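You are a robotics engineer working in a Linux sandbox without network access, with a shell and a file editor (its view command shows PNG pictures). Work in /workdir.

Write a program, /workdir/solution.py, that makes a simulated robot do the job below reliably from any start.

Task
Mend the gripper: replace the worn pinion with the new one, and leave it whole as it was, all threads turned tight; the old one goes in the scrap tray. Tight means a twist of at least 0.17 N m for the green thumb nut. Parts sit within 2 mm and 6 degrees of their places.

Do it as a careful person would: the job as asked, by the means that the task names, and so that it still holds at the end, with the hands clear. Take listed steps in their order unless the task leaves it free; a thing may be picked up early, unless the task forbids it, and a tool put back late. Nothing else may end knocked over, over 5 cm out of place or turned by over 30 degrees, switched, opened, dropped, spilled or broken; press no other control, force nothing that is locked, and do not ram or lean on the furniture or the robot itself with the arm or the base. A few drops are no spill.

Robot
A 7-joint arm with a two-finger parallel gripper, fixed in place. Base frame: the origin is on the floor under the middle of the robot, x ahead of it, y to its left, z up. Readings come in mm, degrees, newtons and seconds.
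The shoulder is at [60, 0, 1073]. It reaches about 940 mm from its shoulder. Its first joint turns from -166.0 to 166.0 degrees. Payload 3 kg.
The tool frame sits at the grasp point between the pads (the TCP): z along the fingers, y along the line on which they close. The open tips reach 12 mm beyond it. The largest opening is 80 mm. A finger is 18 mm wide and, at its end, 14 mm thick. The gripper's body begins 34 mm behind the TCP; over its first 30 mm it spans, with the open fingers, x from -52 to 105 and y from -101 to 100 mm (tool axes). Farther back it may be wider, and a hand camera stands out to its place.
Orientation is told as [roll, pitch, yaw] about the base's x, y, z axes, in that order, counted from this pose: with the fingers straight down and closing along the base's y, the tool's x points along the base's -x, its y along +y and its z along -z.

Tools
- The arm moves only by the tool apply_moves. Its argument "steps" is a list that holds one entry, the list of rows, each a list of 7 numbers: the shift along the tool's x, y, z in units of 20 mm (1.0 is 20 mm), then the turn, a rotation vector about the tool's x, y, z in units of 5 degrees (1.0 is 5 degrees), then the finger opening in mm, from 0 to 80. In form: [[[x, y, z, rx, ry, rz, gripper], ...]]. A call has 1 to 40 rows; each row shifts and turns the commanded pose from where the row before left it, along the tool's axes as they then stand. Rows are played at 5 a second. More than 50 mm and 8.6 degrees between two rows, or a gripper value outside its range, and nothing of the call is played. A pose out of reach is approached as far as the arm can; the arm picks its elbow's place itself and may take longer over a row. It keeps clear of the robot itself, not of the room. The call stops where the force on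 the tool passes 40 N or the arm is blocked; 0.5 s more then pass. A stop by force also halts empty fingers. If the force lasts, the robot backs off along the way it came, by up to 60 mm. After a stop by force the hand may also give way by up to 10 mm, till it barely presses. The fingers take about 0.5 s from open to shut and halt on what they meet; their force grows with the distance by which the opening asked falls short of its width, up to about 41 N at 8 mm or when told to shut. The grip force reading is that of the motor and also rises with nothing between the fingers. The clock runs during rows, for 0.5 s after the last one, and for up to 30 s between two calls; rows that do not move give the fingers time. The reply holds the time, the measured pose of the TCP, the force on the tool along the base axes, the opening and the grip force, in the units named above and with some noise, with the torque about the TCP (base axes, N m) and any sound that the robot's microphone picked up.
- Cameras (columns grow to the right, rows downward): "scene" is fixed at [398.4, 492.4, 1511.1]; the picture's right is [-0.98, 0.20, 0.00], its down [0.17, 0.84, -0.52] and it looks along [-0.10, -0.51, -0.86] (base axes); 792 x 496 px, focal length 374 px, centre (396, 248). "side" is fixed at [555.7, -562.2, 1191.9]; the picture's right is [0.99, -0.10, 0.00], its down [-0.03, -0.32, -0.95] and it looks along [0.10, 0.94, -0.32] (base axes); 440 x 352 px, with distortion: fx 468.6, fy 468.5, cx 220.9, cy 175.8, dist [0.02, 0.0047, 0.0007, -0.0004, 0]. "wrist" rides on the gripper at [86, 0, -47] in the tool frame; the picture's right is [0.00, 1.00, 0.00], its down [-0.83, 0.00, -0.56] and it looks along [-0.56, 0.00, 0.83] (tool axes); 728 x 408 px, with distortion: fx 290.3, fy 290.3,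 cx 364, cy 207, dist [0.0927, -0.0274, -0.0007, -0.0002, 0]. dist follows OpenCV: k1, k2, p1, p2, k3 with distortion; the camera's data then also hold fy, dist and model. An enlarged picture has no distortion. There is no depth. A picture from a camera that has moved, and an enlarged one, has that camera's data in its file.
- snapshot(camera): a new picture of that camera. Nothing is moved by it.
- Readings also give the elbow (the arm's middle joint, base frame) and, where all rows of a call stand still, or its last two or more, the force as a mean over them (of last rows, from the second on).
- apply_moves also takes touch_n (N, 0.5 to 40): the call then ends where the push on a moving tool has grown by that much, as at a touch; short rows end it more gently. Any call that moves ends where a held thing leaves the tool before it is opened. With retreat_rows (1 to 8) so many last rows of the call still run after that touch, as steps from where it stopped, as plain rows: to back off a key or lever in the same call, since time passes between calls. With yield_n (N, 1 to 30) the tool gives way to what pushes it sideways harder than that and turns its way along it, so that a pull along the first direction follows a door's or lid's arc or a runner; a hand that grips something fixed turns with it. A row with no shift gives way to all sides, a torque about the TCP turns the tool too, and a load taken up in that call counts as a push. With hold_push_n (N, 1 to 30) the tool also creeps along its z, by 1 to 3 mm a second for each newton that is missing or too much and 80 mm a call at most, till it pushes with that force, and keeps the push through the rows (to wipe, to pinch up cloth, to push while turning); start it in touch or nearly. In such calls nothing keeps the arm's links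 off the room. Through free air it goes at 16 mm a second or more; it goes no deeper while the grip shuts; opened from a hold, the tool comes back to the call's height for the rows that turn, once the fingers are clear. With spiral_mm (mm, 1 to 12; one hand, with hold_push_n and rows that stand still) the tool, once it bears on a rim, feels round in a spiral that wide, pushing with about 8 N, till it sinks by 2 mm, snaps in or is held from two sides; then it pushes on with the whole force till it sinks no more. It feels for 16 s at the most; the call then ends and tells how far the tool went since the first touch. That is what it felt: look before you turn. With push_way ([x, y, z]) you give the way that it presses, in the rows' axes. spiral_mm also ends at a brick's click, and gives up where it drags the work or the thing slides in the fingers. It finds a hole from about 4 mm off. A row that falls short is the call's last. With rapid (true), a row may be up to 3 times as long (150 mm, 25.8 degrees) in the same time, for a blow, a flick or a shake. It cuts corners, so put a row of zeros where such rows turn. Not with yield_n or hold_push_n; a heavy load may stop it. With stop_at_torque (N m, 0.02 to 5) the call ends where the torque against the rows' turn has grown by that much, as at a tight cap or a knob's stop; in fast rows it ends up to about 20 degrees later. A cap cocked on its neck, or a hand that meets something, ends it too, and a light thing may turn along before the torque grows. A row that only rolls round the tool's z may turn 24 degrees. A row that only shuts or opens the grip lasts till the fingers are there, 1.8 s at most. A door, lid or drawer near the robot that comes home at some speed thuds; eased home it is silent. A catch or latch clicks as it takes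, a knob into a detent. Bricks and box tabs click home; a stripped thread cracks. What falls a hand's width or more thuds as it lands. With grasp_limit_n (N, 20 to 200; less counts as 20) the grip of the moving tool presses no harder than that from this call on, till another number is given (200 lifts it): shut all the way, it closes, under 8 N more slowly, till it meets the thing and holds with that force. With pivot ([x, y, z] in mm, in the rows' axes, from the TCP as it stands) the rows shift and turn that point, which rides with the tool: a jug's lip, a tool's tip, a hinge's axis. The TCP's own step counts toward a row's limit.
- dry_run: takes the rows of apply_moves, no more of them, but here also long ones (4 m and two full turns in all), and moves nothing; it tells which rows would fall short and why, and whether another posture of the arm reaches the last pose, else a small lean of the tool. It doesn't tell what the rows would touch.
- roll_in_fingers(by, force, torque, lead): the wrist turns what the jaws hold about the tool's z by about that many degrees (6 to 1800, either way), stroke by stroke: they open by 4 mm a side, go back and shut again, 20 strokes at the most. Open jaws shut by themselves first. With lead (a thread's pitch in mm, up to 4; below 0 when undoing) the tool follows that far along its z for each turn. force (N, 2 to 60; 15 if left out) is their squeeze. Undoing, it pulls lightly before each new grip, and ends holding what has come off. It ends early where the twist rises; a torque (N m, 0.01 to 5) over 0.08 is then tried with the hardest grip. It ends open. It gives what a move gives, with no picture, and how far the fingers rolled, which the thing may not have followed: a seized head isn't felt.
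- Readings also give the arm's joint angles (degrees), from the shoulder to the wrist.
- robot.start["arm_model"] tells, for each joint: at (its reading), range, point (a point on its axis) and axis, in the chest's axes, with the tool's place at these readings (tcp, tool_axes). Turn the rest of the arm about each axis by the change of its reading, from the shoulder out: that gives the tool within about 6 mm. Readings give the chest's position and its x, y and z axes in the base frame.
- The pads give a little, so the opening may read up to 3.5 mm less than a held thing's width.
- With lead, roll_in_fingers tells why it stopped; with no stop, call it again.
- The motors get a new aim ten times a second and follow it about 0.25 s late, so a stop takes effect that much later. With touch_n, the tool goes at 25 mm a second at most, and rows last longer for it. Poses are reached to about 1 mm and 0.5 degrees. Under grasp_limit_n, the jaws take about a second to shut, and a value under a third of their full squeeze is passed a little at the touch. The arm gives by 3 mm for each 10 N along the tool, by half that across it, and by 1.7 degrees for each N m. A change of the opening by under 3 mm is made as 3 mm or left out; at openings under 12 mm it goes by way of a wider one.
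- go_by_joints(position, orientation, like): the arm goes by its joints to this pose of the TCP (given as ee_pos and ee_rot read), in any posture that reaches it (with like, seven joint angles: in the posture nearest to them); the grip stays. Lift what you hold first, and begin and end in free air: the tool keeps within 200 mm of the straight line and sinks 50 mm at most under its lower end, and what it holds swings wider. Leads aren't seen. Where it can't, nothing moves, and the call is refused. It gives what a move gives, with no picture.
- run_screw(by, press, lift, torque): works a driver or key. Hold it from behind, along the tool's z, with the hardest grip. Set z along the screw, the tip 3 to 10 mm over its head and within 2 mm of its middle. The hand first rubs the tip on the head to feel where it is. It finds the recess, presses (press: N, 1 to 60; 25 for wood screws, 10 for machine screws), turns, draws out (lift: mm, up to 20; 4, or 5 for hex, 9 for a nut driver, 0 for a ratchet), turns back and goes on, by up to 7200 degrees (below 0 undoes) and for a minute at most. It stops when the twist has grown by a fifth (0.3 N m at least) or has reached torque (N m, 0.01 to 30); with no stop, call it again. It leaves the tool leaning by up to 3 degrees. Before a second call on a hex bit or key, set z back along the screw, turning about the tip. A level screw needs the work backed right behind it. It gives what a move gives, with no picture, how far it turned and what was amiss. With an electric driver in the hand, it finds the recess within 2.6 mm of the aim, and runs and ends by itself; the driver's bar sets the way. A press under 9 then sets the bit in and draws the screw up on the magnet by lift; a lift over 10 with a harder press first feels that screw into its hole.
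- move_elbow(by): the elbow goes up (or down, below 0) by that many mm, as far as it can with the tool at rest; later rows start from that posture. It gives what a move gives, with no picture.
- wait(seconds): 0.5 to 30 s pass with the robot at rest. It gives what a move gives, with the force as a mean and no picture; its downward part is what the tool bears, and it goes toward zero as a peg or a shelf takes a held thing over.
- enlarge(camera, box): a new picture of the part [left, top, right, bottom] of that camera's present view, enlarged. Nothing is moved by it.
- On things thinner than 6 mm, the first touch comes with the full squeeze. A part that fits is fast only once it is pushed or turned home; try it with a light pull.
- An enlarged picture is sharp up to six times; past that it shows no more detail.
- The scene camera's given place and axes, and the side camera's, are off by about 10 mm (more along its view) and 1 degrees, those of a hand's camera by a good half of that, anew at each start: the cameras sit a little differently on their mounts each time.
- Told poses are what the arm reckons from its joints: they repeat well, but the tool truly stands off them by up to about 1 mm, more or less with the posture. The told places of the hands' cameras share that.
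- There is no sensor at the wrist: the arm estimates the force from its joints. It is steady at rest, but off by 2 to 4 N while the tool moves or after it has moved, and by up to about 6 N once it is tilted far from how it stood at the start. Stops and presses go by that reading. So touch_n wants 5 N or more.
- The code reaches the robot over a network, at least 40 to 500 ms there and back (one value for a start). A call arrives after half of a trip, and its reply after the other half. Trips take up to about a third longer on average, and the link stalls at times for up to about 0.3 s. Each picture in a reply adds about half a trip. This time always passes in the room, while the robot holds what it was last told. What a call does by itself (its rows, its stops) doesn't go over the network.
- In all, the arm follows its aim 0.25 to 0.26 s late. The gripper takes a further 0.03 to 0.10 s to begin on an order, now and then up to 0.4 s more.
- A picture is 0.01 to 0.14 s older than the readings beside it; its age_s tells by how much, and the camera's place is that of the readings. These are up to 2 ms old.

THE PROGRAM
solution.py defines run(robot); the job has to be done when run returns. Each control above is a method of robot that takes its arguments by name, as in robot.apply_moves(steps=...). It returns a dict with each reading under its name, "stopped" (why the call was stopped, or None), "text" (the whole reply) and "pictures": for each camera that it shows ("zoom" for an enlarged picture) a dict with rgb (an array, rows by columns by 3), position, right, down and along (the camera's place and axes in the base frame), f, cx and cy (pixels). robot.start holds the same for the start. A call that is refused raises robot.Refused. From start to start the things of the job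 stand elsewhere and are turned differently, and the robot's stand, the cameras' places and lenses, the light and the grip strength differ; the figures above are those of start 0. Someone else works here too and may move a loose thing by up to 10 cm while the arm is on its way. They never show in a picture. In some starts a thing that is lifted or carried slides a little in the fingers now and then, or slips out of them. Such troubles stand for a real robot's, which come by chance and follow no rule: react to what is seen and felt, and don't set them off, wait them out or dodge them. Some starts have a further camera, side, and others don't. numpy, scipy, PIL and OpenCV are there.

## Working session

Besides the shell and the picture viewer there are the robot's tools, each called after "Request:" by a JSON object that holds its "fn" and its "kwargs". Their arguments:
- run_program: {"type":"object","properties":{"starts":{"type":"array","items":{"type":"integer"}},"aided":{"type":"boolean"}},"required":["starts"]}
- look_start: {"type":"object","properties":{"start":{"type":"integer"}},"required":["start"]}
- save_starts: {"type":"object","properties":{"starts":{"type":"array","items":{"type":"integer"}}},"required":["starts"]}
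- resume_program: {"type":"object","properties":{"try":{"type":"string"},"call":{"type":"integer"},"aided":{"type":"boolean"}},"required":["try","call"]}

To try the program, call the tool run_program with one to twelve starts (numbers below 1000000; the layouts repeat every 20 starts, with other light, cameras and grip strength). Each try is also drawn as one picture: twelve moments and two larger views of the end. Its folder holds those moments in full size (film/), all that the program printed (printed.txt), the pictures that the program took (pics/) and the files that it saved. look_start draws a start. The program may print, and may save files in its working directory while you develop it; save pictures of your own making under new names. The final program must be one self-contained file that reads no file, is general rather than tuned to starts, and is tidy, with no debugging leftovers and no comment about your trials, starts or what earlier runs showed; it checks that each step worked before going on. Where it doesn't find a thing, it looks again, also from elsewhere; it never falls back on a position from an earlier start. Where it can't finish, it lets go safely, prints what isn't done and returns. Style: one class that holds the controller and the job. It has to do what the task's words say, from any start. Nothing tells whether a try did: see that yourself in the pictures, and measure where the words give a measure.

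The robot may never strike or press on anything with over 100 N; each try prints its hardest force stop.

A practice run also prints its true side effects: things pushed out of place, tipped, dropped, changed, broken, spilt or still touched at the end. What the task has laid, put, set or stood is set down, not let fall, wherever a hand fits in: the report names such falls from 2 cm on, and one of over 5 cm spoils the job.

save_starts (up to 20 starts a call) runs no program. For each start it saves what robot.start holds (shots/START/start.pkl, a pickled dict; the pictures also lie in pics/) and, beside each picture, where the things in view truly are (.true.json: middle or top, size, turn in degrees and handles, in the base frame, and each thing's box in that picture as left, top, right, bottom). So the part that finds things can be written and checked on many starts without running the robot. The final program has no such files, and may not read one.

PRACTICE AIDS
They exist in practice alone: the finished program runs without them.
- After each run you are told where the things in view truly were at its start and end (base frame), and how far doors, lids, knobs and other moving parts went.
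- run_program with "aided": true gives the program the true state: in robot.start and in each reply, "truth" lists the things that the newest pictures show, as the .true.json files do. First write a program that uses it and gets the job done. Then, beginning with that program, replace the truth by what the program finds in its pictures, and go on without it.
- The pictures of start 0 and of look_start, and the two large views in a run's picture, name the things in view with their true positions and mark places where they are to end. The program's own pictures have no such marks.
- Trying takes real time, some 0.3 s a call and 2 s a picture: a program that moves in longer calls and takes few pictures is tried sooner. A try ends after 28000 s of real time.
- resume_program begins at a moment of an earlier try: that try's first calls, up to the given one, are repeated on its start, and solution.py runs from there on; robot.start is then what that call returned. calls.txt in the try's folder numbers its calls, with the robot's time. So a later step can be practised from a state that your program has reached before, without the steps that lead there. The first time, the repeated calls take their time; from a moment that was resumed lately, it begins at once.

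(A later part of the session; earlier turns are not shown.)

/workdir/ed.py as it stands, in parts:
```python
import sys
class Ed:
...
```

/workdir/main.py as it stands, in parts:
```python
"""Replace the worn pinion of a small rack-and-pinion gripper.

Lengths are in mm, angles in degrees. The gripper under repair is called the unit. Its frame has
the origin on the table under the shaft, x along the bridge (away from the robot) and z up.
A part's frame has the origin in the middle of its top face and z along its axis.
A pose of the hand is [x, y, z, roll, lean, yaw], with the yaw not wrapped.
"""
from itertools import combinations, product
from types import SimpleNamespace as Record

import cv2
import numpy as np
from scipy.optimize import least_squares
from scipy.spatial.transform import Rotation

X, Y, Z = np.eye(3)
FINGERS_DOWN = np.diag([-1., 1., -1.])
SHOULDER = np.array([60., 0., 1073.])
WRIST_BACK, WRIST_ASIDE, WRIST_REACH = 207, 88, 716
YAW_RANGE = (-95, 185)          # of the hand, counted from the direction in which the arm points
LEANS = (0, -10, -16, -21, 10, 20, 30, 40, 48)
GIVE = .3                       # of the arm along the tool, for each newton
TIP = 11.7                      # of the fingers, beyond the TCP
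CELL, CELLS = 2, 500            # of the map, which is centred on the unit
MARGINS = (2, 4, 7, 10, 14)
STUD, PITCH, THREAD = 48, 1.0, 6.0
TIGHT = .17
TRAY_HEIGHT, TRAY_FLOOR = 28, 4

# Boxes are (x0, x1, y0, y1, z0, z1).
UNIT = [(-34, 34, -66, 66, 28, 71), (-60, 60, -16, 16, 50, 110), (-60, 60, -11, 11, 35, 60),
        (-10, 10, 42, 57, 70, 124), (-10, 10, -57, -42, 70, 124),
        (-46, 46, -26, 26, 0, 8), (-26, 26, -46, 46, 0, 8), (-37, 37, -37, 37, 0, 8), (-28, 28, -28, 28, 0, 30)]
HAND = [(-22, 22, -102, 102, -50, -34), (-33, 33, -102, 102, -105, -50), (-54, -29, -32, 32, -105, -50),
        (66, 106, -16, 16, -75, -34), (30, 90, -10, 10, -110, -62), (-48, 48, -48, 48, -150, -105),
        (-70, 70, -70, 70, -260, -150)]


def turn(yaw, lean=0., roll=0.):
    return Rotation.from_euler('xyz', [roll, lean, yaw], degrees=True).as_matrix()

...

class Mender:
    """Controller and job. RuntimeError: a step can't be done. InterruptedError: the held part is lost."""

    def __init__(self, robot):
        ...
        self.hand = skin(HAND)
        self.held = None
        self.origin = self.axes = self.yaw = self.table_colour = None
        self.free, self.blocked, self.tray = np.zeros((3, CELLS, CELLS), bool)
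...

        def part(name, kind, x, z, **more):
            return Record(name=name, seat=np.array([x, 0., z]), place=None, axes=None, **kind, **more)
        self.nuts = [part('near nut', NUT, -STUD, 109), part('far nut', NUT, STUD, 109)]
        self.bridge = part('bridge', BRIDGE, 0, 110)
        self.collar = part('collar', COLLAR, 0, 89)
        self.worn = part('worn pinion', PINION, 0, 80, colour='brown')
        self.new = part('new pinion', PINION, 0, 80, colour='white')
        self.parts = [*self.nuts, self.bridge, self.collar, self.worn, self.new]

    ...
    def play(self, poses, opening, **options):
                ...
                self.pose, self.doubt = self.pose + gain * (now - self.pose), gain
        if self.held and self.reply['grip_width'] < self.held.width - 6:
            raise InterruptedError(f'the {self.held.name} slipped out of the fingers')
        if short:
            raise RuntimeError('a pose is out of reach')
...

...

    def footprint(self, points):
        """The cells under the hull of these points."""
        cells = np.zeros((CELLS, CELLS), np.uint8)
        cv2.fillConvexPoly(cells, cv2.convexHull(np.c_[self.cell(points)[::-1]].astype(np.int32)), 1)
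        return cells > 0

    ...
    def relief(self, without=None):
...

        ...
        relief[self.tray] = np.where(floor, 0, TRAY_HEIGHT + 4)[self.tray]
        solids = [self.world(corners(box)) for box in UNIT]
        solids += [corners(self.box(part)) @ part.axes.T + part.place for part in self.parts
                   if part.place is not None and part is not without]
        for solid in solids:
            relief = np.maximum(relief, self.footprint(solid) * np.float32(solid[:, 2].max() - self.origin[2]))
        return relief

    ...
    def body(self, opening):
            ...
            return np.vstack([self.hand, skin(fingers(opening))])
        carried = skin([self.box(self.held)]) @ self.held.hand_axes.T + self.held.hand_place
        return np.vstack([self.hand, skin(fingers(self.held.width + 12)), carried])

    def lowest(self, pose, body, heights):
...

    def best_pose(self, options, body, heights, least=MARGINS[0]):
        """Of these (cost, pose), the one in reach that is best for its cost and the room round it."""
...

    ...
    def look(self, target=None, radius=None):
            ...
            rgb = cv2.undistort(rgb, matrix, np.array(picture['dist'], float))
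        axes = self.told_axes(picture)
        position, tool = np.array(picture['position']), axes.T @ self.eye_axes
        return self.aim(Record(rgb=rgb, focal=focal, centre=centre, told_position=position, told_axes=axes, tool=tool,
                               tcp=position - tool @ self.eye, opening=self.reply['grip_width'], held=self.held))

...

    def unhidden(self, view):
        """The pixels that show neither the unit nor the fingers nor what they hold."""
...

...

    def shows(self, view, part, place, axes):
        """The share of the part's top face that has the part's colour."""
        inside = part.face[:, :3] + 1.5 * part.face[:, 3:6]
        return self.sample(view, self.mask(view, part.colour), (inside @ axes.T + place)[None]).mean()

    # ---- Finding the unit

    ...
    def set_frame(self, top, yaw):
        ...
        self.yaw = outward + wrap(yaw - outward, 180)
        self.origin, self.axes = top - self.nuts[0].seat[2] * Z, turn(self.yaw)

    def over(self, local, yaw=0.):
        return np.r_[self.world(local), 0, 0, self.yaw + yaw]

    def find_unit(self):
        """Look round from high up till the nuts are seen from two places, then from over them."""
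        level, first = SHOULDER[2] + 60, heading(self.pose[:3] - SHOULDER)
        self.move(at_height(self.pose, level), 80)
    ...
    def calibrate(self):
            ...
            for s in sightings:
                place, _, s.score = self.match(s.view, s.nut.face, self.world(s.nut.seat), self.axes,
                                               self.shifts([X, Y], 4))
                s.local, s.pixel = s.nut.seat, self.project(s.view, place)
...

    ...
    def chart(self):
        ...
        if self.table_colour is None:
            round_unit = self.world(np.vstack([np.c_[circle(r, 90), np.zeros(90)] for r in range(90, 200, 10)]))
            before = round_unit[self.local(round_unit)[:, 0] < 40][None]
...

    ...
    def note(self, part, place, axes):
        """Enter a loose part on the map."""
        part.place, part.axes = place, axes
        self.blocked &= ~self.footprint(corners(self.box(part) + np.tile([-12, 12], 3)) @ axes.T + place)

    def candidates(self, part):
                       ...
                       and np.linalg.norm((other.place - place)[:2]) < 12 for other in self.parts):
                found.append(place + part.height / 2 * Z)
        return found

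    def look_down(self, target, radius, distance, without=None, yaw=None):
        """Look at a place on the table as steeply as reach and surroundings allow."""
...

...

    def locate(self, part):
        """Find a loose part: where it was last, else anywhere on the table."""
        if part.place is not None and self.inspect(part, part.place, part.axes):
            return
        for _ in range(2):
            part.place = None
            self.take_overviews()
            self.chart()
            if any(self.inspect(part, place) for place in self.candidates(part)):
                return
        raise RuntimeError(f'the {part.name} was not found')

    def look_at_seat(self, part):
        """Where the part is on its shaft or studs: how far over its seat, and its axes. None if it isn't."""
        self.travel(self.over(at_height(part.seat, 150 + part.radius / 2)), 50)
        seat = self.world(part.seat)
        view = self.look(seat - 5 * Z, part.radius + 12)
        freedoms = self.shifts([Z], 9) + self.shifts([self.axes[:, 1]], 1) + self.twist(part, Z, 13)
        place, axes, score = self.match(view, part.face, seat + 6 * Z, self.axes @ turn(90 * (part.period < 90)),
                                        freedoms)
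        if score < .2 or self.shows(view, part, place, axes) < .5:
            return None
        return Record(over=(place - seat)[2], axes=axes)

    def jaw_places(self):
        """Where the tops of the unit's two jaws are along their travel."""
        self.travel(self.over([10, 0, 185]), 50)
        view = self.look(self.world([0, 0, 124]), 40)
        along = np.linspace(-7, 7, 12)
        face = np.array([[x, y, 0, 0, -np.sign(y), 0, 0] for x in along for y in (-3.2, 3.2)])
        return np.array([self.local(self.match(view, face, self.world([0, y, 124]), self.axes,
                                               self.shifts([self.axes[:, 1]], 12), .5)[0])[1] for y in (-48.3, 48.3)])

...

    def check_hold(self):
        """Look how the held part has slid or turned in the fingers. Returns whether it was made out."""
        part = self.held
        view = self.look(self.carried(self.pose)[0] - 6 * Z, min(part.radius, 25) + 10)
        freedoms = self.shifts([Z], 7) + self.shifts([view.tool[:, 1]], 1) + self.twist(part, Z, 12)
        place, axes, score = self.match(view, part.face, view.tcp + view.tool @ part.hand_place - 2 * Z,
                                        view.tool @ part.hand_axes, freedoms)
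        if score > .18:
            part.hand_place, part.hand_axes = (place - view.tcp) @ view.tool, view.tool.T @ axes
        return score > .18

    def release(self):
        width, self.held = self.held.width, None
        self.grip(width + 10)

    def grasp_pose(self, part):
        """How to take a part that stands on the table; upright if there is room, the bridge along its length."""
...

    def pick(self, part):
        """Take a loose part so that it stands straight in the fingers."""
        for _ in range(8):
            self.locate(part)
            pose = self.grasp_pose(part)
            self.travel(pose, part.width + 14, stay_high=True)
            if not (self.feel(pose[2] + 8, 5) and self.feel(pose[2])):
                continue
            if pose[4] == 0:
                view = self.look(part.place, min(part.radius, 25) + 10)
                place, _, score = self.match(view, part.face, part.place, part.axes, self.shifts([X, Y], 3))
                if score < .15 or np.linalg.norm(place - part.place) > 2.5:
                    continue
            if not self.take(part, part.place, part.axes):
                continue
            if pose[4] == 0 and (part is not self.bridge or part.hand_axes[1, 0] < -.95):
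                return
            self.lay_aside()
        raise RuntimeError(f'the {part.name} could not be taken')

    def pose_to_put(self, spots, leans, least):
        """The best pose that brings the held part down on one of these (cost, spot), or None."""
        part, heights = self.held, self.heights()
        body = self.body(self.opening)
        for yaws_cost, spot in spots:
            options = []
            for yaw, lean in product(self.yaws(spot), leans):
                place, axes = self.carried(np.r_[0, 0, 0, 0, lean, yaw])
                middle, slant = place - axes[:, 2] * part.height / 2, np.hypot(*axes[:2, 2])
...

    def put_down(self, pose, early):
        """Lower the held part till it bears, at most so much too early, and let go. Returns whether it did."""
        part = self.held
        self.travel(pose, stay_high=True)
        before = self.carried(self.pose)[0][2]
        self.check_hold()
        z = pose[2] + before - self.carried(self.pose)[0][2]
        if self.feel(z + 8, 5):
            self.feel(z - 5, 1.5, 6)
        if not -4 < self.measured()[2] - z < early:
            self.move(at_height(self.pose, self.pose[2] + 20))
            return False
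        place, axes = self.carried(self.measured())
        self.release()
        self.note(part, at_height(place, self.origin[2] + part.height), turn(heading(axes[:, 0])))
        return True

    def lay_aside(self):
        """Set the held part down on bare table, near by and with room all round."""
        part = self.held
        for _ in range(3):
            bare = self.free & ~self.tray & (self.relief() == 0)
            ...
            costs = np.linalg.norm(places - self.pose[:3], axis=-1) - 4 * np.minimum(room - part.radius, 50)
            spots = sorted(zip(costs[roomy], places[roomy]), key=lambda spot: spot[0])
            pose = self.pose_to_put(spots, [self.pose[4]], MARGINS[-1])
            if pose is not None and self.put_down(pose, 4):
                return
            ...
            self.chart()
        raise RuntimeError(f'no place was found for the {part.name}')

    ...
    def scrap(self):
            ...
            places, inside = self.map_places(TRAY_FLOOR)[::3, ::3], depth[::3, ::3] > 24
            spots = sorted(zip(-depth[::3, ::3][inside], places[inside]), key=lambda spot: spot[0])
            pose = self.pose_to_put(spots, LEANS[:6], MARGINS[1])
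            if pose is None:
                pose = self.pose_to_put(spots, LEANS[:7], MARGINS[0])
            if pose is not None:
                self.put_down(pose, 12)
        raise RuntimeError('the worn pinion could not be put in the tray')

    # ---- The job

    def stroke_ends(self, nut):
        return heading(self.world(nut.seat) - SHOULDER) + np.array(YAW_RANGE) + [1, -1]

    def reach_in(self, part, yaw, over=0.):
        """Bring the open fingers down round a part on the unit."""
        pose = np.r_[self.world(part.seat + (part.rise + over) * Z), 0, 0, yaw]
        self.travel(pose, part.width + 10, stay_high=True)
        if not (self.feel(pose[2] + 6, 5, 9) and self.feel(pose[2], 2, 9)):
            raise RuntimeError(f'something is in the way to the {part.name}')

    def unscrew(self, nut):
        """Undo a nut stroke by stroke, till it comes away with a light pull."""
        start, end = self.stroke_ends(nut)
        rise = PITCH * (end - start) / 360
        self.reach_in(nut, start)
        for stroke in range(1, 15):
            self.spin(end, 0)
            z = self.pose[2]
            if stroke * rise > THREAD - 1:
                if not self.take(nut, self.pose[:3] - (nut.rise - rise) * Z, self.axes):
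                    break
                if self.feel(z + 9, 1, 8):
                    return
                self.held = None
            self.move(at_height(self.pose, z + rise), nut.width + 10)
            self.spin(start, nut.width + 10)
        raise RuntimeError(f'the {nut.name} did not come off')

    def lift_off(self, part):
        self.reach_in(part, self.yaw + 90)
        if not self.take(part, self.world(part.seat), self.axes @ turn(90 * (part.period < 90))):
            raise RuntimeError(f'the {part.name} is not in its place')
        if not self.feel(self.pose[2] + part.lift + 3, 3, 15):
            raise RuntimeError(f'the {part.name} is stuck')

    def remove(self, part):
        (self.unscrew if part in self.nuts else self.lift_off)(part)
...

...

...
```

```bash
cd /workdir; cp main.py old/main_v1.py; cat > e1.py <<'EOF'
from ed import Ed
e=Ed()
t=e.t
head=t[:t.index('class Mender:')]
newhead='''"""Replace the worn pinion of a small rack-and-pinion gripper.

Lengths are in mm, angles in degrees. The gripper under repair is called the unit. Its frame has
the origin on the table under the shaft, x along the bridge (away from the robot) and z up.
A part's frame has the origin in the middle of its top face and z along its axis.
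A pose of the hand is [x, y, z, roll, lean, yaw], with the yaw not wrapped.
"""
from itertools import combinations, product
from types import SimpleNamespace as Record

import cv2
import numpy as np
from scipy.optimize import differential_evolution, least_squares
from scipy.spatial import Delaunay
from scipy.spatial.transform import Rotation

X, Y, Z = np.eye(3)
FINGERS_DOWN = np.diag([-1., 1., -1.])
SHOULDER = np.array([60., 0., 1073.])
WRIST_BACK, WRIST_ASIDE, WRIST_REACH = 207, 88, 716
YAW_RANGE = (-95, 185)          # of the hand, counted from the direction in which the arm points
LEANS = (0, -10, -16, -21, 10, 20, 30, 40, 48)
GIVE = .3                       # of the arm along the tool, for each newton
TIP = 11.7                      # of the fingers, beyond the TCP
CELL, CELLS = 2, 500            # of the map, which is centred on the unit
MARGINS = (2, 4, 7, 10, 14)
STUD, PITCH, THREAD = 48, 1.0, 6.0
JAW_PLACES, JAW_TOP = (-48.3, 48.3), 124
TIGHT = .17
TRAY_HEIGHT, TRAY_FLOOR = 28, 4

# Boxes are (x0, x1, y0, y1, z0, z1).
UNIT = [(-34, 34, -66, 66, 28, 71), (-60, 60, -11, 11, 35, 60), (-3, 3, -3, 3, 58, 93),
        (42, 54, -6, 6, 60, 106), (-54, -42, -6, 6, 60, 106), (-10, 10, 42, 57, 70, 124), (-10, 10, -57, -42, 70, 124),
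        (-46, 46, -26, 26, 0, 8), (-26, 26, -46, 46, 0, 8), (-37, 37, -37, 37, 0, 8), (-28, 28, -28, 28, 0, 30)]
HAND = [(-22, 22, -102, 102, -50, -34), (-33, 33, -102, 102, -105, -50), (-54, -29, -32, 32, -105, -50),
        (66, 106, -16, 16, -75, -34), (30, 90, -10, 10, -110, -62), (-48, 48, -48, 48, -150, -105),
        (-70, 70, -70, 70, -260, -150)]


def turn(yaw, lean=0., roll=0.):
    return Rotation.from_euler('xyz', [roll, lean, yaw], degrees=True).as_matrix()


def tool_axes(pose):
    return turn(*pose[:2:-1]) @ FINGERS_DOWN


def heading(vector):
    return np.degrees(np.arctan2(vector[1], vector[0]))


def tilt(axes):
    return np.degrees(np.arctan2(np.hypot(*axes[:2, 2]), axes[2, 2]))


def wrap(angle, period=360):
    return (angle + period / 2) % period - period / 2


def at_height(pose, z):
    return np.r_[pose[:2], z, pose[3:]]


def corners(box, grown=0.):
    return np.array(list(product(*(np.reshape(box, (3, 2)) + [-grown, grown]))), float)


def lattice(low, high, step):
    return np.stack(np.meshgrid(*(np.linspace(a, b, int((b - a) / step) + 2) for a, b in zip(low, high))), -1)


def skin(boxes):
    """Points all over the surfaces of these boxes."""
    grids = [(lattice(box[::2], box[1::2], 5), box) for box in boxes]
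    return np.vstack([grid[((grid == box[::2]) | (grid == box[1::2])).any(-1)] for grid, box in grids])


def filling(solids):
    """Points all through these convex solids, each given by its corners."""
    grids = [(lattice(solid.min(0), solid.max(0), 3), solid) for solid in solids]
    return np.vstack(solids + [grid[Delaunay(solid).find_simplex(grid) >= 0] for grid, solid in grids])


def paint(shape, hulls):
    """The pixels under the hull of any of these sets of picture points."""
    image = np.zeros(shape[:2], np.uint8)
    for hull in hulls:
        cv2.fillConvexPoly(image, cv2.convexHull(np.int32(np.clip(hull, -1e5, 1e5) * 8)), 1, shift=3)
    return image > 0


def fingers(opening):
    half = opening / 2
    return [(-9, 9, *sorted((side * half, side * (half + thick))), *span)
            for side in (-1, 1) for thick, span in ((14, (-6, TIP)), (24, (-34, -6)))]


def circle(radius, count, z=0., x=0.):
    angles = np.arange(count) * 2 * np.pi / count
    return np.c_[x + radius * np.cos(angles), radius * np.sin(angles), np.full(count, z)]


def lathe(*rings):
    return np.vstack([circle(radius, 24, z) for radius, z in rings])


def outline(points, eye=1e9 * Z):
    """Edge samples along a closed line: the place, and the way to its left as seen from the eye."""
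    inward = np.cross(eye - points, np.roll(points, -1, 0) - np.roll(points, 1, 0))
    return np.c_[points, inward / np.linalg.norm(inward, axis=1)[:, None]]


def washer(outer, inner):
    return np.vstack([outline(circle(outer, 40)), outline(circle(inner, 24)[::-1])])


FLANK = np.array([[11.2, -1.4, -12], [12.3, -1.35, -12], [13.5, -1.1, -12], [14.8, -.75, -12], [15.9, -.4, -12]])
TEETH = [np.vstack([FLANK, FLANK[::-1] * [1, -1, 1]]) @ turn(k * 360 / 14) for k in range(14)]
PLATE = np.vstack([circle(7.5, 12, z, x) + y * Y for x, y, z in product((-52.4, 52.4), (-8.3, 8.3), (-13.9, -19.7))])

# solids: convex pieces; face: edges that show from above; grips: where on its axis the fingers may take it,
# along which of its axes they then close (None: any way across) and its width there, the usual one first;
# rise: TCP over the top face in that grip; lift: travel till it is off its shaft or studs;
# period: turn after which it is the same (0: round).
NUT = dict(solids=[lathe((11.15, 0), (11.9, -.8), (11.9, -8.8)), lathe((8.2, -8.8), (8.2, -13))],
           face=washer(11.15, 3.5), grips=[(-4.5, None, 23), (-6.5, Z, 13)],
           height=13, radius=12, rise=1.5, lift=10, period=0)
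BRIDGE = dict(solids=[PLATE, lathe((10.8, -.5), (10.8, -14)), corners((19.5, 25, -14, 14, -39.6, -19)),
                      corners((-25, -19.5, -14, 14, -39.6, -19))],
              face=np.vstack([outline(circle(3.5, 8, -13.9, x)[::-1]) for x in (-STUD, STUD)]),
              grips=[(-5, X, 21), (-32, X, 50), (-5, None, 21), (-17, Y, 31), (-10, Z, 20)],
              height=39.6, radius=62, rise=0, lift=23, period=360)
COLLAR = dict(solids=[lathe((9.3, 0), (10, -.7), (10, -8.5))], face=washer(9.3, 4.2),
              grips=[(-4.5, None, 19), (-4.5, Z, 9)], height=9, radius=10, rise=4.5, lift=13, period=0)
PINION = dict(solids=[lathe((8.5, 0), (8.5, -12)), lathe((11.4, -12), (11.4, -22))]
              + [np.vstack([tooth, tooth - 10 * Z]) for tooth in TEETH],
              face=np.vstack([washer(8.3, 3.3)] + [outline(tooth)[[1, 2, 3, 6, 7, 8]] for tooth in TEETH]),
              grips=[(-5, None, 16), (-17, None, 31), (-11, Z, 22)],
              height=22, radius=16, rise=4.5, lift=35, period=360 / 14)
JAW = Record(solids=[], face=np.array([[x, y, 0, 0, -np.sign(y), 0] for x in range(-7, 8) for y in (-3.2, 3.2)]))


'''
e.r(head,newhead)
e.r('''    """Controller and job. RuntimeError: a step can't be done. InterruptedError: the held part is lost."""''','''    """Controller and job. A step that fails its check raises RuntimeError."""''')
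e.r('''        self.held = None
        self.origin = self.axes''','''        self.held = self.jaws = None
        self.origin = self.axes''')
e.r('''        def part(name, kind, x, z, **more):
            return Record(name=name, seat=np.array([x, 0., z]), place=None, axes=None, **kind, **more)
        self.nuts = [part('near nut', NUT, -STUD, 109), part('far nut', NUT, STUD, 109)]
        self.bridge = part('bridge', BRIDGE, 0, 110)
        self.collar = part('collar', COLLAR, 0, 89)
        self.worn = part('worn pinion', PINION, 0, 80, colour='brown')
        self.new = part('new pinion', PINION, 0, 80, colour='white')
''','''        def part(name, kind, colour, seat, mounted=True):
            return Record(name=name, colour=colour, seat=seat, mounted=mounted, place=None, axes=np.eye(3),
                          cloud=filling(kind['solids']), width=kind['grips'][0][2], **kind)
        self.nuts = [part('near nut', NUT, 'green', 109 * Z - STUD * X),
                     part('far nut', NUT, 'green', 109 * Z + STUD * X)]
        self.bridge = part('bridge', BRIDGE, 'black', 110 * Z)
        self.collar = part('collar', COLLAR, 'brass', 89 * Z)
        self.worn = part('worn pinion', PINION, 'brown', 80 * Z)
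        self.new = part('new pinion', PINION, 'white', 80 * Z, mounted=False)
''')
e.r('''        if self.held and self.reply['grip_width'] < self.held.width - 6:
            raise InterruptedError(f'the {self.held.name} slipped out of the fingers')
''','''        if self.held and self.reply['grip_width'] < self.held.span - 6:
            self.held = None
            raise RuntimeError('it slipped out of the fingers')
''')
e.fn('footprint','''
    def footprint(self, points):
        """The cells under the hull of these points."""
        return paint(self.free.shape, [np.c_[self.cell(points)[::-1]]])
''')
e.fn('box','''
    def solids(self, parts):
        """The convex pieces of the unit, and of those of these parts whose places are known."""
        return [self.world(corners(box)) for box in UNIT] + [
            solid @ part.axes.T + part.place for part in parts if part.place is not None for solid in part.solids]
''')
e.r('''        solids = [self.world(corners(box)) for box in UNIT]
        solids += [corners(self.box(part)) @ part.axes.T + part.place for part in self.parts
                   if part.place is not None and part is not without]
        for solid in solids:
''','''        for solid in self.solids(part for part in self.parts if part is not without):
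''')
e.r('''        carried = skin([self.box(self.held)]) @ self.held.hand_axes.T + self.held.hand_place
        return np.vstack([self.hand, skin(fingers(self.held.width + 12)), carried])
''','''        carried = self.held.cloud @ self.held.hand_axes.T + self.held.hand_place
        return np.vstack([self.hand, skin(fingers(self.held.span + 12)), carried])
''')
e.fn('best_pose','''
    def best_option(self, options, heights, least, allowed=lambda option: True):
        """The option in reach that is best for its cost and the room round its body at its pose, or None."""
        best, lowest_cost = None, np.inf
        for option in sorted(options, key=lambda option: option.cost):
            if option.cost < lowest_cost and self.reachable(option.pose) and allowed(option):
                room = self.clearance(option.pose, option.body, heights)
                cost = option.cost + 3 * (MARGINS[-1] - room) + 100 * (room < MARGINS[1])
                if room >= least and cost < lowest_cost:
                    best, lowest_cost = option, cost
        return best
''')
e.r('''tcp=position - tool @ self.eye, opening=self.reply['grip_width'], held=self.held))''','''tcp=position - tool @ self.eye, opening=self.reply['grip_width']))''')
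e.r('''        axes = self.told_axes(picture)
        position, tool = np.array(picture['position']), axes.T @ self.eye_axes
''','''        axes = self.told_axes(picture)
        position, tool = np.array(picture['position']), axes.T @ self.eye_axes
''')
e.fn('unhidden','''
    def covered(self, view, solids):
        """The pixels that show any of these convex solids."""
        return paint(view.rgb.shape, [self.project(view, solid) for solid in solids
                                      if ((solid - view.position) @ view.axes[2] > 5).all()])

    @staticmethod
    def finger_solids(view, grown):
        return [corners(box, grown) @ view.tool.T + view.tcp for box in fingers(view.opening)]

    def unhidden(self, view):
        """The pixels that show neither the unit nor the fingers nor what they hold."""
        solids = self.finger_solids(view, 3) + self.solids(part for part in self.parts if part.mounted)
        if self.held:
            solids.append((self.held.cloud @ self.held.hand_axes.T + self.held.hand_place) @ view.tool.T + view.tcp)
        return cv2.dilate(np.uint8(self.covered(view, solids)), np.ones((5, 5))) == 0
''')
e.fn('match','''
    def edges(self, view, part, place, axes):
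        """Samples of the edges that the part shows in this view: those of its face, and its outline."""
        solids, samples = [solid @ axes.T + place for solid in part.solids], [part.face]
        bare = ~self.covered(view, solids + self.finger_solids(view, 1))
        for solid, placed in zip(part.solids, solids):
            order = cv2.convexHull(np.float32(self.project(view, placed)), None, True, False)[:, 0]
            line = solid[np.r_[order, order[0]]]
            run = np.r_[0, np.cumsum(np.linalg.norm(np.diff(line, axis=0), axis=1))]
            marks = np.arange(0, run[-1], np.sqrt(part.radius) / 2.5)
            rim = outline(np.transpose([np.interp(marks, run, values) for values in line.T]),
                          (view.position - place) @ axes)
            samples.append(rim[self.sample(view, bare, (rim[None, :, :3] - rim[:, 3:]) @ axes.T + place)[0] > .9])
        return np.vstack(samples)

    def match(self, view, part, place, axes, freedoms, band=1.):
        """Move a part's edges to where the picture shows them. Returns place, axes and a score.

        freedoms lists (shift, turn, count): a step for each mm of band, and how many of them to try
        each way. The search is repeated with ever narrower bands.
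        """
        steps = np.array([np.r_[shift, spin] for shift, spin, _ in freedoms])
        counts = [count for *_, count in freedoms]
        image = np.sqrt(np.float32(view.rgb) + 4)
        scale = view.focal / ((place - view.position) @ view.axes[2])
        while band > .03:
            edges, width = self.edges(view, part, place, axes), max(band, .15, .9 / scale)
            smooth = cv2.GaussianBlur(image, (0, 0), max(.6, .45 * width * scale))
            moves = band * np.array(list(product(*(range(-n, n + 1) for n in counts)))) @ steps
            places = place + moves[:, :3]
            turns = Rotation.from_rotvec(moves[:, 3:], degrees=True).as_matrix() @ axes
            outside, inside, deeper = (
                self.sample(view, smooth, (edges[:, :3] + k * width * edges[:, 3:]) @ turns.transpose(0, 2, 1)
                            + places[:, None]) for k in (-1, 1, 3))
            across, within = (np.tanh(np.linalg.norm(d, axis=-1) / 2) for d in (outside - inside, inside - deeper))
            scores = (across - within / 2).mean(1)
            best = scores.argmax()
            place, axes, band, counts = places[best], turns[best], band / 2, [2] * len(counts)
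        return place, axes, scores[best]
''')
e.fn('shows','''
    def shows(self, view, part, place, axes):
        """The share of the part's pixels that have its colour."""
        pixels = self.covered(view, [solid @ axes.T + place for solid in part.solids])
        return (self.mask(view, part.colour) & pixels).sum() / max(pixels.sum(), 1)
''')
e.r('''        self.origin, self.axes = top - self.nuts[0].seat[2] * Z, turn(self.yaw)
''','''        self.origin, self.axes = top - self.nuts[0].seat[2] * Z, turn(self.yaw)
        for part in self.parts:
            if part.mounted:
                part.place, part.axes = self.world(part.seat), self.seat_axes(part)

    def seat_axes(self, part):
        return self.axes @ turn(90 * (part.period < 90))
''')
e.r('''                place, _, s.score = self.match(s.view, s.nut.face, self.world(s.nut.seat), self.axes,
                                               self.shifts([X, Y], 4))''','''                place, _, s.score = self.match(s.view, s.nut, s.nut.place, self.axes, self.shifts([X, Y], 4))''')
e.r('''self.world(np.vstack([np.c_[circle(r, 90), np.zeros(90)] for r in range(90, 200, 10)]))''','''self.world(np.vstack([circle(radius, 90) for radius in range(90, 200, 10)]))''')
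e.r('''        self.blocked &= ~self.footprint(corners(self.box(part) + np.tile([-12, 12], 3)) @ axes.T + place)
''','''        self.blocked &= cv2.dilate(np.uint8(self.footprint(part.cloud @ axes.T + place)), np.ones((13, 13))) == 0
''')
e.r('''        """Enter a loose part on the map."""''','''        """Enter a part on the map."""''')
e.r('''                found.append(place + part.height / 2 * Z)''','''                found.append(place)''')
e.fn('look_down','''
    def look_down(self, target, radius, distance, without=None, yaw=None, slant=14):
        """Look at a place from about this slant and yaw, as far as reach and surroundings allow."""
        opening = self.opening if self.held else 50
        relief, body, options = self.relief(without) + self.origin[2], self.body(opening), []
        rim = circle(min(radius, 16), 8, 1) + target
        for way, (lean, more), farther in product(self.yaws(target), ((0, 0), (0, 10), (20, -14), (-15, 16)),
                                                  (0, 40, 90)):
            eye = target + (distance + farther) * turn(way, -slant - more) @ Z
            sight = np.linspace(rim, eye[None].repeat(8, 0), 40)[3:]
            hidden = (relief[self.cell(sight)] > sight[..., 2]).any(0).mean()
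            off = abs(way - self.pose[5]) / 8 if yaw is None else abs(wrap(way - yaw)) / 2
            options.append(Record(cost=more + 2 * abs(lean) + farther / 2 + off + 200 * hidden, body=body,
                                  pose=np.r_[eye - turn(way, lean) @ FINGERS_DOWN @ self.eye, 0, lean, way]))
        best = self.best_option(options, self.heights(), MARGINS[-1])
        if best is None:
            return None
        self.travel(best.pose, opening)
        return self.look(target, radius)
''')
e.fn('inspect','''
    def inspect(self, part, place, axes):
        """Whether a close look finds the part upright near this place; if so, it is noted."""
        across = heading(axes[:, 1]) if part is self.bridge else None
        view = self.look_down(place, part.radius + 20, 135 + part.radius, part, across)
        if view is None:
            return False
        freedoms = self.shifts([X, Y], 6) + self.twist(part, Z, 15, 1.5)
        place, axes, score = self.match(view, part, place, axes, freedoms, 1.5)
        if score < .25 or self.shows(view, part, place, axes) < .5:
            return False
        self.note(part, place, axes)
        return True

    def evidence(self, view, part, target):
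        """A coarse picture of how much each pixel speaks for the part, or against it."""
        twins = [solid @ other.axes.T + other.place for other in self.parts for solid in other.solids
                 if other is not part and other.place is not None and other.colour == part.colour]
        votes = (2. * self.mask(view, part.colour) - 1) * np.where(self.unhidden(view), 1, .5)
        votes[self.covered(view, twins + self.finger_solids(view, 1))] = -.2
        shrink = min((target - view.position) @ view.axes[2] / view.focal * 7 / np.sqrt(part.radius), 1)
        votes = cv2.resize(np.float32(votes), None, fx=shrink, fy=shrink, interpolation=cv2.INTER_AREA)
        return Record(votes=votes - .5 * cv2.GaussianBlur(votes, (0, 0), 8), position=view.position, axes=view.axes,
                      focal=view.focal * shrink, centre=(view.centre + .5) * shrink - .5)

    def overlap(self, sight, solids):
        """The votes under these solids: their sum, and how many they are."""
        hulls = [self.project(sight, solid) for solid in solids]
        low = np.maximum(np.vstack(hulls).min(0), 0).astype(int)
        high = np.maximum(np.vstack(hulls).max(0) + 2, 0).astype(int)
        votes = sight.votes[low[1]:high[1], low[0]:high[0]]
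        votes = votes[paint(votes.shape, [hull - low for hull in hulls])] if votes.size else votes
        return votes.sum(), votes.size

    def fit_shape(self, sights, part, middle):
        """Place and axes of the part, in any attitude near this middle, that suit these sights best; and a score."""
        floor = np.maximum(cv2.erode(np.minimum(self.relief(part), 58) * ~self.blocked, np.ones((5, 5))), 0)
        corner_points = np.vstack(part.solids)

        def placed(guess):
            axes = Rotation.from_euler('ZYZ', guess[3:], degrees=True).as_matrix()
            return middle + guess[:3] + axes[:, 2] * part.height / 2, axes

        def tally(guess):
            place, axes = placed(guess)
            solids = [solid @ axes.T + place for solid in part.solids]
            points = corner_points @ axes.T + place
            sunk = max((floor[self.cell(points)] + self.origin[2] - points[:, 2]).max() - .5, 0)
            votes, count = np.sum([self.overlap(sight, solids) for sight in sights], 0)
            return votes - 25 * len(sights) * sunk, count
        reach = 4 + part.radius / 2
        fit = differential_evolution(lambda guess: -tally(guess)[0],
                                     [(-reach, reach)] * 3 + [(-200, 200), (-10, 190), (-100, 100)],
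                                     'randtobest1bin', 120, tol=.005, recombination=.9, seed=0, polish=False)
        return *placed(fit.x), -fit.fun / max(tally(fit.x)[1], 1)

    def survey(self, part, target, spread):
        """Look from several sides for the part, in any attitude and within spread mm of the target.

        Returns whether it was found; if so, it is noted.
        """
        sights, outward, radius = [], heading(target - SHOULDER), spread + part.radius
        for aside, slant in ((0, 14), (-90, 36), (0, 36), (90, 36), (180, 36)):
            view = self.look_down(target, radius, 125 + radius, part, outward + aside, slant)
            if view is not None:
                sights.append(self.evidence(view, part, target))
        grid = lattice(at_height(target - spread, self.origin[2] + 4), at_height(target + spread, target[2] + 25), 3)
        grid = grid.reshape(len(grid), -1, 3)
        votes = sum(self.sample(sight, cv2.GaussianBlur(sight.votes, (0, 0), 6), grid) for sight in sights)
        if len(sights) < 3 or votes.max() < 0:
            return False
        middle = grid[np.unravel_index(votes.argmax(), votes.shape)]
        if spread > 2 * part.radius + 20:
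            return self.survey(part, middle, 20)
        place, axes, score = self.fit_shape(sights, part, middle)
        if score < .15:
            return False
        axes = max(axes, axes @ turn(180), key=lambda way: way[:, 0] @ part.axes[:, 0])
        self.note(part, place, axes)
        floor = self.origin[2] + TRAY_FLOOR * self.tray[self.cell(place)]
        if tilt(axes) < 12 and abs(place[2] - floor - part.height) < 3:
            self.inspect(part, at_height(place, floor + part.height), turn(heading(axes[:, 0])))
        return True
''')
e.fn('locate','''
    def locate(self, part):
        """Find a loose part: where it was last, else anywhere on the table, else on or close by the unit."""
        if part.place is not None and (self.survey(part, part.place - part.axes[:, 2] * part.height / 2, 25)
                                       if tilt(part.axes) else self.inspect(part, part.place, part.axes)):
            return
        for _ in range(2):
            part.place = None
            self.take_overviews()
            self.chart()
            if any(self.survey(part, place, 20) for place in self.candidates(part)):
                return
            if self.survey(part, self.world(80 * Z), 90):
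                return
        raise RuntimeError('it was not found')
''')
e.fn('look_at_seat','''
    def look_at_seat(self, part):
        """See and note whether the part is on its shaft or studs. Returns how far it is off its seat."""
        seat = self.world(part.seat)
        for ahead, yaw in ((0, 0), (10, 30)):
            self.travel(self.over(at_height(part.seat + ahead * X, 150 + part.radius / 2), yaw), 50)
            view = self.look(seat - 5 * Z, part.radius + 12)
            freedoms = self.shifts([Z], 9) + self.shifts([self.axes[:, 1]], 1) + self.twist(part, Z, 13)
            place, axes, score = self.match(view, part, seat + 6 * Z, self.seat_axes(part), freedoms)
            part.mounted = score > .2 and self.shows(view, part, place, axes) > .5
            if part.mounted:
                part.place, part.axes = at_height(seat, max(place[2], seat[2])), axes
                return abs(place[2] - seat[2])
        part.place = None
        return np.inf
''')
e.fn('jaw_places','''
    def jaw_places(self):
        """Where the tops of the unit's two jaws are along their travel."""
        self.travel(self.over([10, 0, 185]), 50)
        view = self.look(self.world(JAW_TOP * Z), 40)
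        return np.array([self.local(self.match(view, JAW, self.world([0, y, JAW_TOP]), self.axes,
                                               self.shifts([self.axes[:, 1]], 12), .5)[0])[1] for y in JAW_PLACES])
''')
e.fn('take','''
    def take(self, part, grip):
        """Shut the fingers on a part that is known to be between them. Returns whether they hold it."""
        site, _, part.span = grip
        self.grip(0)
        if abs(self.reply['grip_width'] - part.span) > 3:
            self.grip(min(max(self.reply['grip_width'], part.span) + 12, 80))
            return False
        pose = self.measured()
        back = tool_axes(pose).T
        part.hand_axes = back @ part.axes
        part.hand_place = back @ (part.place - pose[:3]) * [1, 0, 1] - site * part.hand_axes[1, 2] * Y
        part.place, part.mounted, self.held = None, False, part
        return True
''')
e.fn('check_hold','''
    def check_hold(self):
        """Look how the held part has slid or turned in the fingers. Returns whether it was made out."""
        part = self.held
        view = self.look(self.carried(self.pose)[0] - 6 * Z, min(part.radius, 25) + 10)
        across = view.tool.T[:2] if part is self.bridge else view.tool.T[1:2]
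        freedoms = self.shifts([Z], 7) + self.shifts(across, 1) + self.twist(part, Z, 12)
        place, axes, score = self.match(view, part, view.tcp + view.tool @ part.hand_place - 2 * Z,
                                        view.tool @ part.hand_axes, freedoms)
        if score > .18:
            part.hand_place, part.hand_axes = (place - view.tcp) @ view.tool, view.tool.T @ axes
        return score > .18
''')
e.r('''        width, self.held = self.held.width, None
''','''        width, self.held = self.held.span, None
''')
e.fn('grasp_pose','''
    def grasps(self, part):
        """The ways to take a part where it is. Those that can't set it upright at once cost more."""
        for grip, yaw in product(part.grips, self.yaws(part.place)):
            site, way, width = grip
            wanted, axis = turn(yaw) @ Y, part.axes @ (Z if way is None else way)
            line = wanted - axis * (axis @ wanted) if way is None else axis * (axis @ wanted)
            if np.linalg.norm(line) < .92 or abs(line[2]) > .35:
                continue
            line, body = line / np.linalg.norm(line), self.body(width + 14)
            for lean in LEANS:
                roll = np.degrees(np.arcsin(line[2] / np.cos(np.radians(lean))))
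                angles = np.r_[roll, lean, yaw + wrap(heading(line) - heading(turn(yaw, lean, roll) @ Y))]
                tool = turn(*angles[::-1])
                left = min(tilt(turn(0, other) @ tool.T @ part.axes) for other in LEANS)
                straight = (grip is part.grips[0] and tilt(part.axes) == 0 == lean
                            and (way is None or axis @ line < 0))
                cost = 60 * (not straight) + 3 * left + abs(lean) / 2 + abs(roll) + abs(yaw - self.pose[5]) / 20
                for depth in [part.rise - site] if straight else (0, 3, 6, 8):
                    place = part.place + site * part.axes[:, 2] + depth * tool[:, 2]
                    yield Record(cost=cost + 2 * depth, pose=np.r_[place, angles], body=body, grip=grip,
                                 straight=straight)

    def best_grasp(self, part, tried):
        """The best grasp whose fingers come down clear of the part and of what it lies on."""
        cloud = part.cloud @ part.axes.T + part.place
        swept = np.vstack([cloud - rise * Z for rise in range(0, 31, 6)])
        floor = self.origin[2] + TRAY_FLOOR * self.tray[self.cell(part.place)]

        def allowed(grasp):
            axes = tool_axes(grasp.pose)
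            x, y, z = ((swept - grasp.pose[:3]) @ axes).T
            struck = (abs(x) < 10.5) & (z < TIP + 1) & (z > -40) & ((abs(y) > grasp.grip[2] / 2 + 3) | (z < -31))
            return (not struck.any() and (grasp.body @ axes[2]).min() + grasp.pose[2] > floor + 1
                    and all(np.linalg.norm(grasp.pose - pose) > 12 for pose in tried))
        best = self.best_option(self.grasps(part), self.heights(part), MARGINS[0], allowed)
        if best is None:
            raise RuntimeError('there is no room to take it')
        return best
''')
e.fn('pick','''
    def pick(self, part):
        """Take a loose part so that it stands straight in the fingers; till that can be, lay it anew."""
        tried = []
        for _ in range(10):
            self.locate(part)
            grasp = self.best_grasp(part, tried)
            self.travel(grasp.pose, grasp.grip[2] + 14, stay_high=True)
            if not (self.feel(grasp.pose[2] + 8, 5) and self.feel(grasp.pose[2])):
                tried.append(grasp.pose)
                continue
            if grasp.straight:
                view = self.look(part.place, min(part.radius, 25) + 10)
                place, _, score = self.match(view, part, part.place, part.axes, self.shifts([X, Y], 4))
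                if score < .15 or np.linalg.norm(place - part.place) > 3.5:
                    continue
            if not self.take(part, grasp.grip):
                continue
            if grasp.straight:
                return
            self.raise_clear()
            self.lay_aside()
        raise RuntimeError('it could not be taken')

    def raise_clear(self):
        if not self.feel(self.pose[2] + self.held.lift + 3, 3, 15):
            raise RuntimeError('it is stuck')
''')
e.fn('pose_to_put','''
    def pose_to_put(self, spots, least):
        """The best pose that brings the held part down on one of these (cost, spot), as upright as can be."""
        part, body, options = self.held, self.body(self.opening), []
        spots = sorted(spots, key=lambda spot: spot[0])[:60]
        for yaw, lean in product(self.yaws(self.origin), LEANS):
            pose = np.r_[0, 0, 0, 0, lean, yaw]
            place, axes = self.carried(pose)
            foot = at_height(place - axes[:, 2] * part.height / 2, (body @ tool_axes(pose)[2]).min())
            awkward = max(abs(wrap(heading(axes[:, 0]) - self.yaw)) - 40, 0) * (part is self.bridge)
            cost = 4 * tilt(axes) + awkward / 2 + abs(yaw - self.pose[5]) / 20
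            options += [Record(cost=cost + more, pose=pose + np.r_[spot - foot, 0, 0, 0], body=body)
                        for more, spot in spots]
        best = self.best_option(options, self.heights(), least)
        return None if best is None else best.pose
''')
e.fn('put_down','''
    def put_down(self, pose, early):
        """Lower the held part till it bears, at most so much too early, and let go. Returns whether it did."""
        part, z, doubt = self.held, pose[2], 8
        self.travel(pose, stay_high=True)
        before = self.carried(self.pose)[0][2]
        if tilt(part.hand_axes) > 179 and self.check_hold():
            z, doubt = z + before - self.carried(self.pose)[0][2], 0
        if self.feel(z + 8 + doubt, 5):
            self.feel(z - 5 - doubt, 1.5, 6)
        if not -4 - doubt < self.measured()[2] - z < early + doubt:
            self.move(at_height(self.pose, self.pose[2] + 20))
            return False
        place, axes = self.carried(self.measured())
        self.release()
        if tilt(axes) < 8:
            floor = self.origin[2] + TRAY_FLOOR * self.tray[self.cell(place)]
            place, axes = at_height(place, floor + part.height), turn(heading(axes[:, 0]))
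        self.note(part, place, axes)
        return True
''')
e.r('''            spots = sorted(zip(costs[roomy], places[roomy]), key=lambda spot: spot[0])
            pose = self.pose_to_put(spots, [self.pose[4]], MARGINS[-1])
''','''            pose = self.pose_to_put(zip(costs[roomy], places[roomy]), MARGINS[-1])
''')
e.r('''raise RuntimeError(f'no place was found for the {part.name}')''','''raise RuntimeError('no place was found to lay it down')''')
e.r('''            spots = sorted(zip(-depth[::3, ::3][inside], places[inside]), key=lambda spot: spot[0])
            pose = self.pose_to_put(spots, LEANS[:6], MARGINS[1])
            if pose is None:
                pose = self.pose_to_put(spots, LEANS[:7], MARGINS[0])
''','''            pose = self.pose_to_put(zip(-2 * depth[::3, ::3][inside], places[inside]), MARGINS[0])
''')
e.r('''raise RuntimeError('the worn pinion could not be put in the tray')''','''raise RuntimeError('it could not be put in the tray')''')
t=e.t
e.t=t[:t.index('    # ---- The job')]+'''    # ---- The job

    def stroke_ends(self, nut):
        return heading(self.world(nut.seat) - SHOULDER) + np.array(YAW_RANGE) + [1, -1]

    def reach_in(self, pose, opening):
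        """Bring the open fingers down round something on the unit."""
        self.travel(pose, opening, stay_high=True)
        if not (self.feel(pose[2] + 6, 5, 9) and self.feel(pose[2], 2, 9)):
            raise RuntimeError('something is in the way of the fingers')

    def unscrew(self, nut):
        """Undo a nut stroke by stroke, till it comes away with a light pull."""
        start, end = self.stroke_ends(nut)
        rise = PITCH * (end - start) / 360
        self.reach_in(np.r_[nut.place + nut.rise * Z, 0, 0, start], nut.width + 10)
        for _ in range(14):
            self.spin(end, 0)
            z, place = self.pose[2], nut.place + rise * Z
            if self.local(place)[2] - nut.seat[2] > THREAD - 1:
                nut.place = place
                if not self.take(nut, nut.grips[0]):
                    break
                if self.feel(z + 9, 1, 8):
                    return
            nut.place, nut.mounted, self.held = place, True, None
            self.move(at_height(self.pose, z + rise), nut.width + 10)
            self.spin(start, nut.width + 10)
        raise RuntimeError('it did not come off')

    def lift_off(self, part):
        self.reach_in(np.r_[part.place + part.rise * Z, 0, 0, self.yaw + 90], part.width + 10)
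        if not self.take(part, part.grips[0]):
            raise RuntimeError('it is not in its place')
        self.raise_clear()

    def remove(self, part):
        """Take a part off the unit, or up from where it fell, and put it away."""
        if part.mounted:
            (self.unscrew if part.colour == 'green' else self.lift_off)(part)
        elif part is not self.worn:
            self.pick(part)
        (self.scrap if part is self.worn else self.lay_aside)()

    def pose_on_seat(self, yaw):
        """The pose near this yaw that has the held part on its seat."""
        part = self.held
        if part.period:
            axes = self.carried(np.r_[0, 0, 0, 0, 0, yaw])[1]
            yaw += wrap(heading(self.seat_axes(part)[:, 0]) - heading(axes[:, 0]), part.period)
        return np.r_[self.world(part.seat) - self.carried(np.r_[0, 0, 0, 0, 0, yaw])[0], 0, 0, yaw]

    def thread_on(self, yaw, short=0.):
        """Lower the held part over its shaft or studs, to so far short of its seat."""
        part = self.held
        self.travel(self.pose_on_seat(yaw) + np.r_[0, 0, part.lift + 12, 0, 0, 0], stay_high=True)
        for twist in (0, 1, -1):
            if not self.check_hold():
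                raise RuntimeError('it is askew in the fingers')
            pose = self.pose_on_seat(yaw) + np.r_[0, 0, 0, 0, 0, twist * 70 / part.radius]
            goal = pose[2] + short
            self.move(at_height(pose, pose[2] + part.lift + 12), step=10)
            self.feel(pose[2] + part.lift + 3, 4)
            self.feel(goal - 3, 1.5)
            if self.measured()[2] > goal + 1.5:
                self.play([self.pose] * 3, 0, hold_push_n=8, spiral_mm=3)
            if self.measured()[2] > goal + 1.5:
                self.feel(goal - 3, 1.5)
            if self.measured()[2] < goal + 1.5:
                return
            self.move(at_height(self.pose, pose[2] + part.lift + 12), step=5)
        raise RuntimeError('it does not go on')

    def let_go_on_unit(self):
        part = self.held
        part.place, part.axes = self.carried(self.measured())
        part.mounted = True
        self.release()

    def screw_on(self, nut):
        """Set the held nut on its stud, run it down stroke by stroke and turn it tight."""
        end, start = self.stroke_ends(nut)
        sink = PITCH * (start - end) / 360
        self.thread_on(start, THREAD)
        z = self.pose_on_seat(start)[2] + THREAD - 1
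        self.play([at_height(self.pose_on_seat(yaw), z) for yaw in np.linspace(start, end, 37)], 0)
        self.let_go_on_unit()
        strokes = int((THREAD + .2) / sink) + 1
        for stroke in range(1, strokes + 3):
            over = nut.rise + max(THREAD - (stroke + .5) * sink, 0)
            self.move(np.r_[self.world(nut.seat + over * Z), 0, 0, self.pose[5]])
            self.spin(start, nut.width + 10)
            tight = stroke >= strokes and self.tighten(end)
            if stroke < strokes:
                self.spin(end, 0)
            self.grip(nut.width + 10)
            if tight:
                return
        raise RuntimeError('it did not get tight')

    def tighten(self, end):
        """Grip and turn on in small steps. Returns whether the twist was thrice well over the one asked."""
        slack = self.reply['moment'][2]
        self.grip(0)
        slack, count = (slack + self.reply['moment'][2]) / 2, 0
        while count < 3 and self.pose[5] - 5 > end:
            self.play([self.pose - [0, 0, 0, 0, 0, 5]], 0)
            count += self.reply['moment'][2] - slack > 1.4 * TIGHT
        return count == 3

    def restore_jaws(self):
        """See that the unit's jaws stand as they did at first. One that doesn't is slid back between the fingers."""
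        aims = self.jaws.copy()
        for attempt in range(5):
            errors = self.jaw_places() - self.jaws
            side = abs(errors).argmax()
            if abs(errors[side]) < 1:
                return
            aims[side] -= errors[side] * (attempt > 1)
            self.reach_in(self.over([0, aims[side], JAW_TOP + 6]), 26 + 2 * abs(errors[side]))
            self.grip(0)
            self.grip(26)
        raise RuntimeError('the jaws of the gripper do not stand as they did')

    def fit(self, part):
        """Put a part in its place, and see that it is there. One that sits wrongly comes off first."""
        if part.mounted:
            self.remove(part)
        if part is self.new:
            self.restore_jaws()
        self.pick(part)
        if part.colour == 'green':
            self.screw_on(part)
        else:
            self.thread_on(self.yaw + 90)
            self.let_go_on_unit()
        if self.look_at_seat(part) > 1.6:
            raise RuntimeError('it is not seated')
        if part is self.new:
            self.restore_jaws()

    def free_hand(self):
        """Lay down what the hand holds, or open it and draw it up."""
        if self.held:
            self.raise_clear()
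            self.lay_aside()
        self.grip(min(max(self.reply['grip_width'] + 10, 33), 80))
        self.feel(self.pose[2] + 30, 5, 15)

    def persist(self, step, part):
        """Do a step with a part. After a trouble, free the hand, see where the part is and try again."""
        for attempt in range(4):
            try:
                if attempt:
                    self.free_hand()
                    if part.mounted or part.place is None:
                        self.look_at_seat(part)
                return step(part)
            except RuntimeError as trouble:
                print(f'Trouble with the {part.name}: {trouble}.')
        raise RuntimeError(f'the troubles with the {part.name} did not end')

    def mend(self):
        steps = [(self.remove, part) for part in (*self.nuts, self.bridge, self.collar, self.worn)]
        steps += [(self.fit, part) for part in (self.new, self.collar, self.bridge, *self.nuts)]
        try:
            self.find_unit()
            self.calibrate()
            self.chart()
            for place in self.candidates(self.new)[:1]:
                self.note(self.new, place + self.new.height / 2 * Z, self.axes)
            self.jaws = self.jaw_places()
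            while steps:
                self.persist(*steps[0])
                del steps[0]
            self.restore_jaws()
            print('The gripper is mended.')
        except (RuntimeError, self.robot.Refused) as trouble:
            print(f'Stopped: {trouble}.')
            print('Not done:', ', '.join(f'{step.__name__} the {part.name}' for step, part in steps) or 'the last check')
        self.withdraw()

    def withdraw(self):
        try:
            self.free_hand()
            if self.origin is not None:
                self.travel(at_height(self.pose, self.origin[2] + 300) * [1, 1, 1, 0, 0, 1], 80)
        except (RuntimeError, self.robot.Refused) as trouble:
            print(f'The hand could not be drawn clear: {trouble}.')


def run(robot):
    Mender(robot).mend()
'''
e.w()
EOF
python e1.py && python -m pyflakes main.py; python -c "import main"; grep -n "\.box(\|best_pose\|view.held\|\.face" main.py
```

```text
428:        solids, samples = [solid @ axes.T + place for solid in part.solids], [part.face]
python3.13: No module named pyflakes
```

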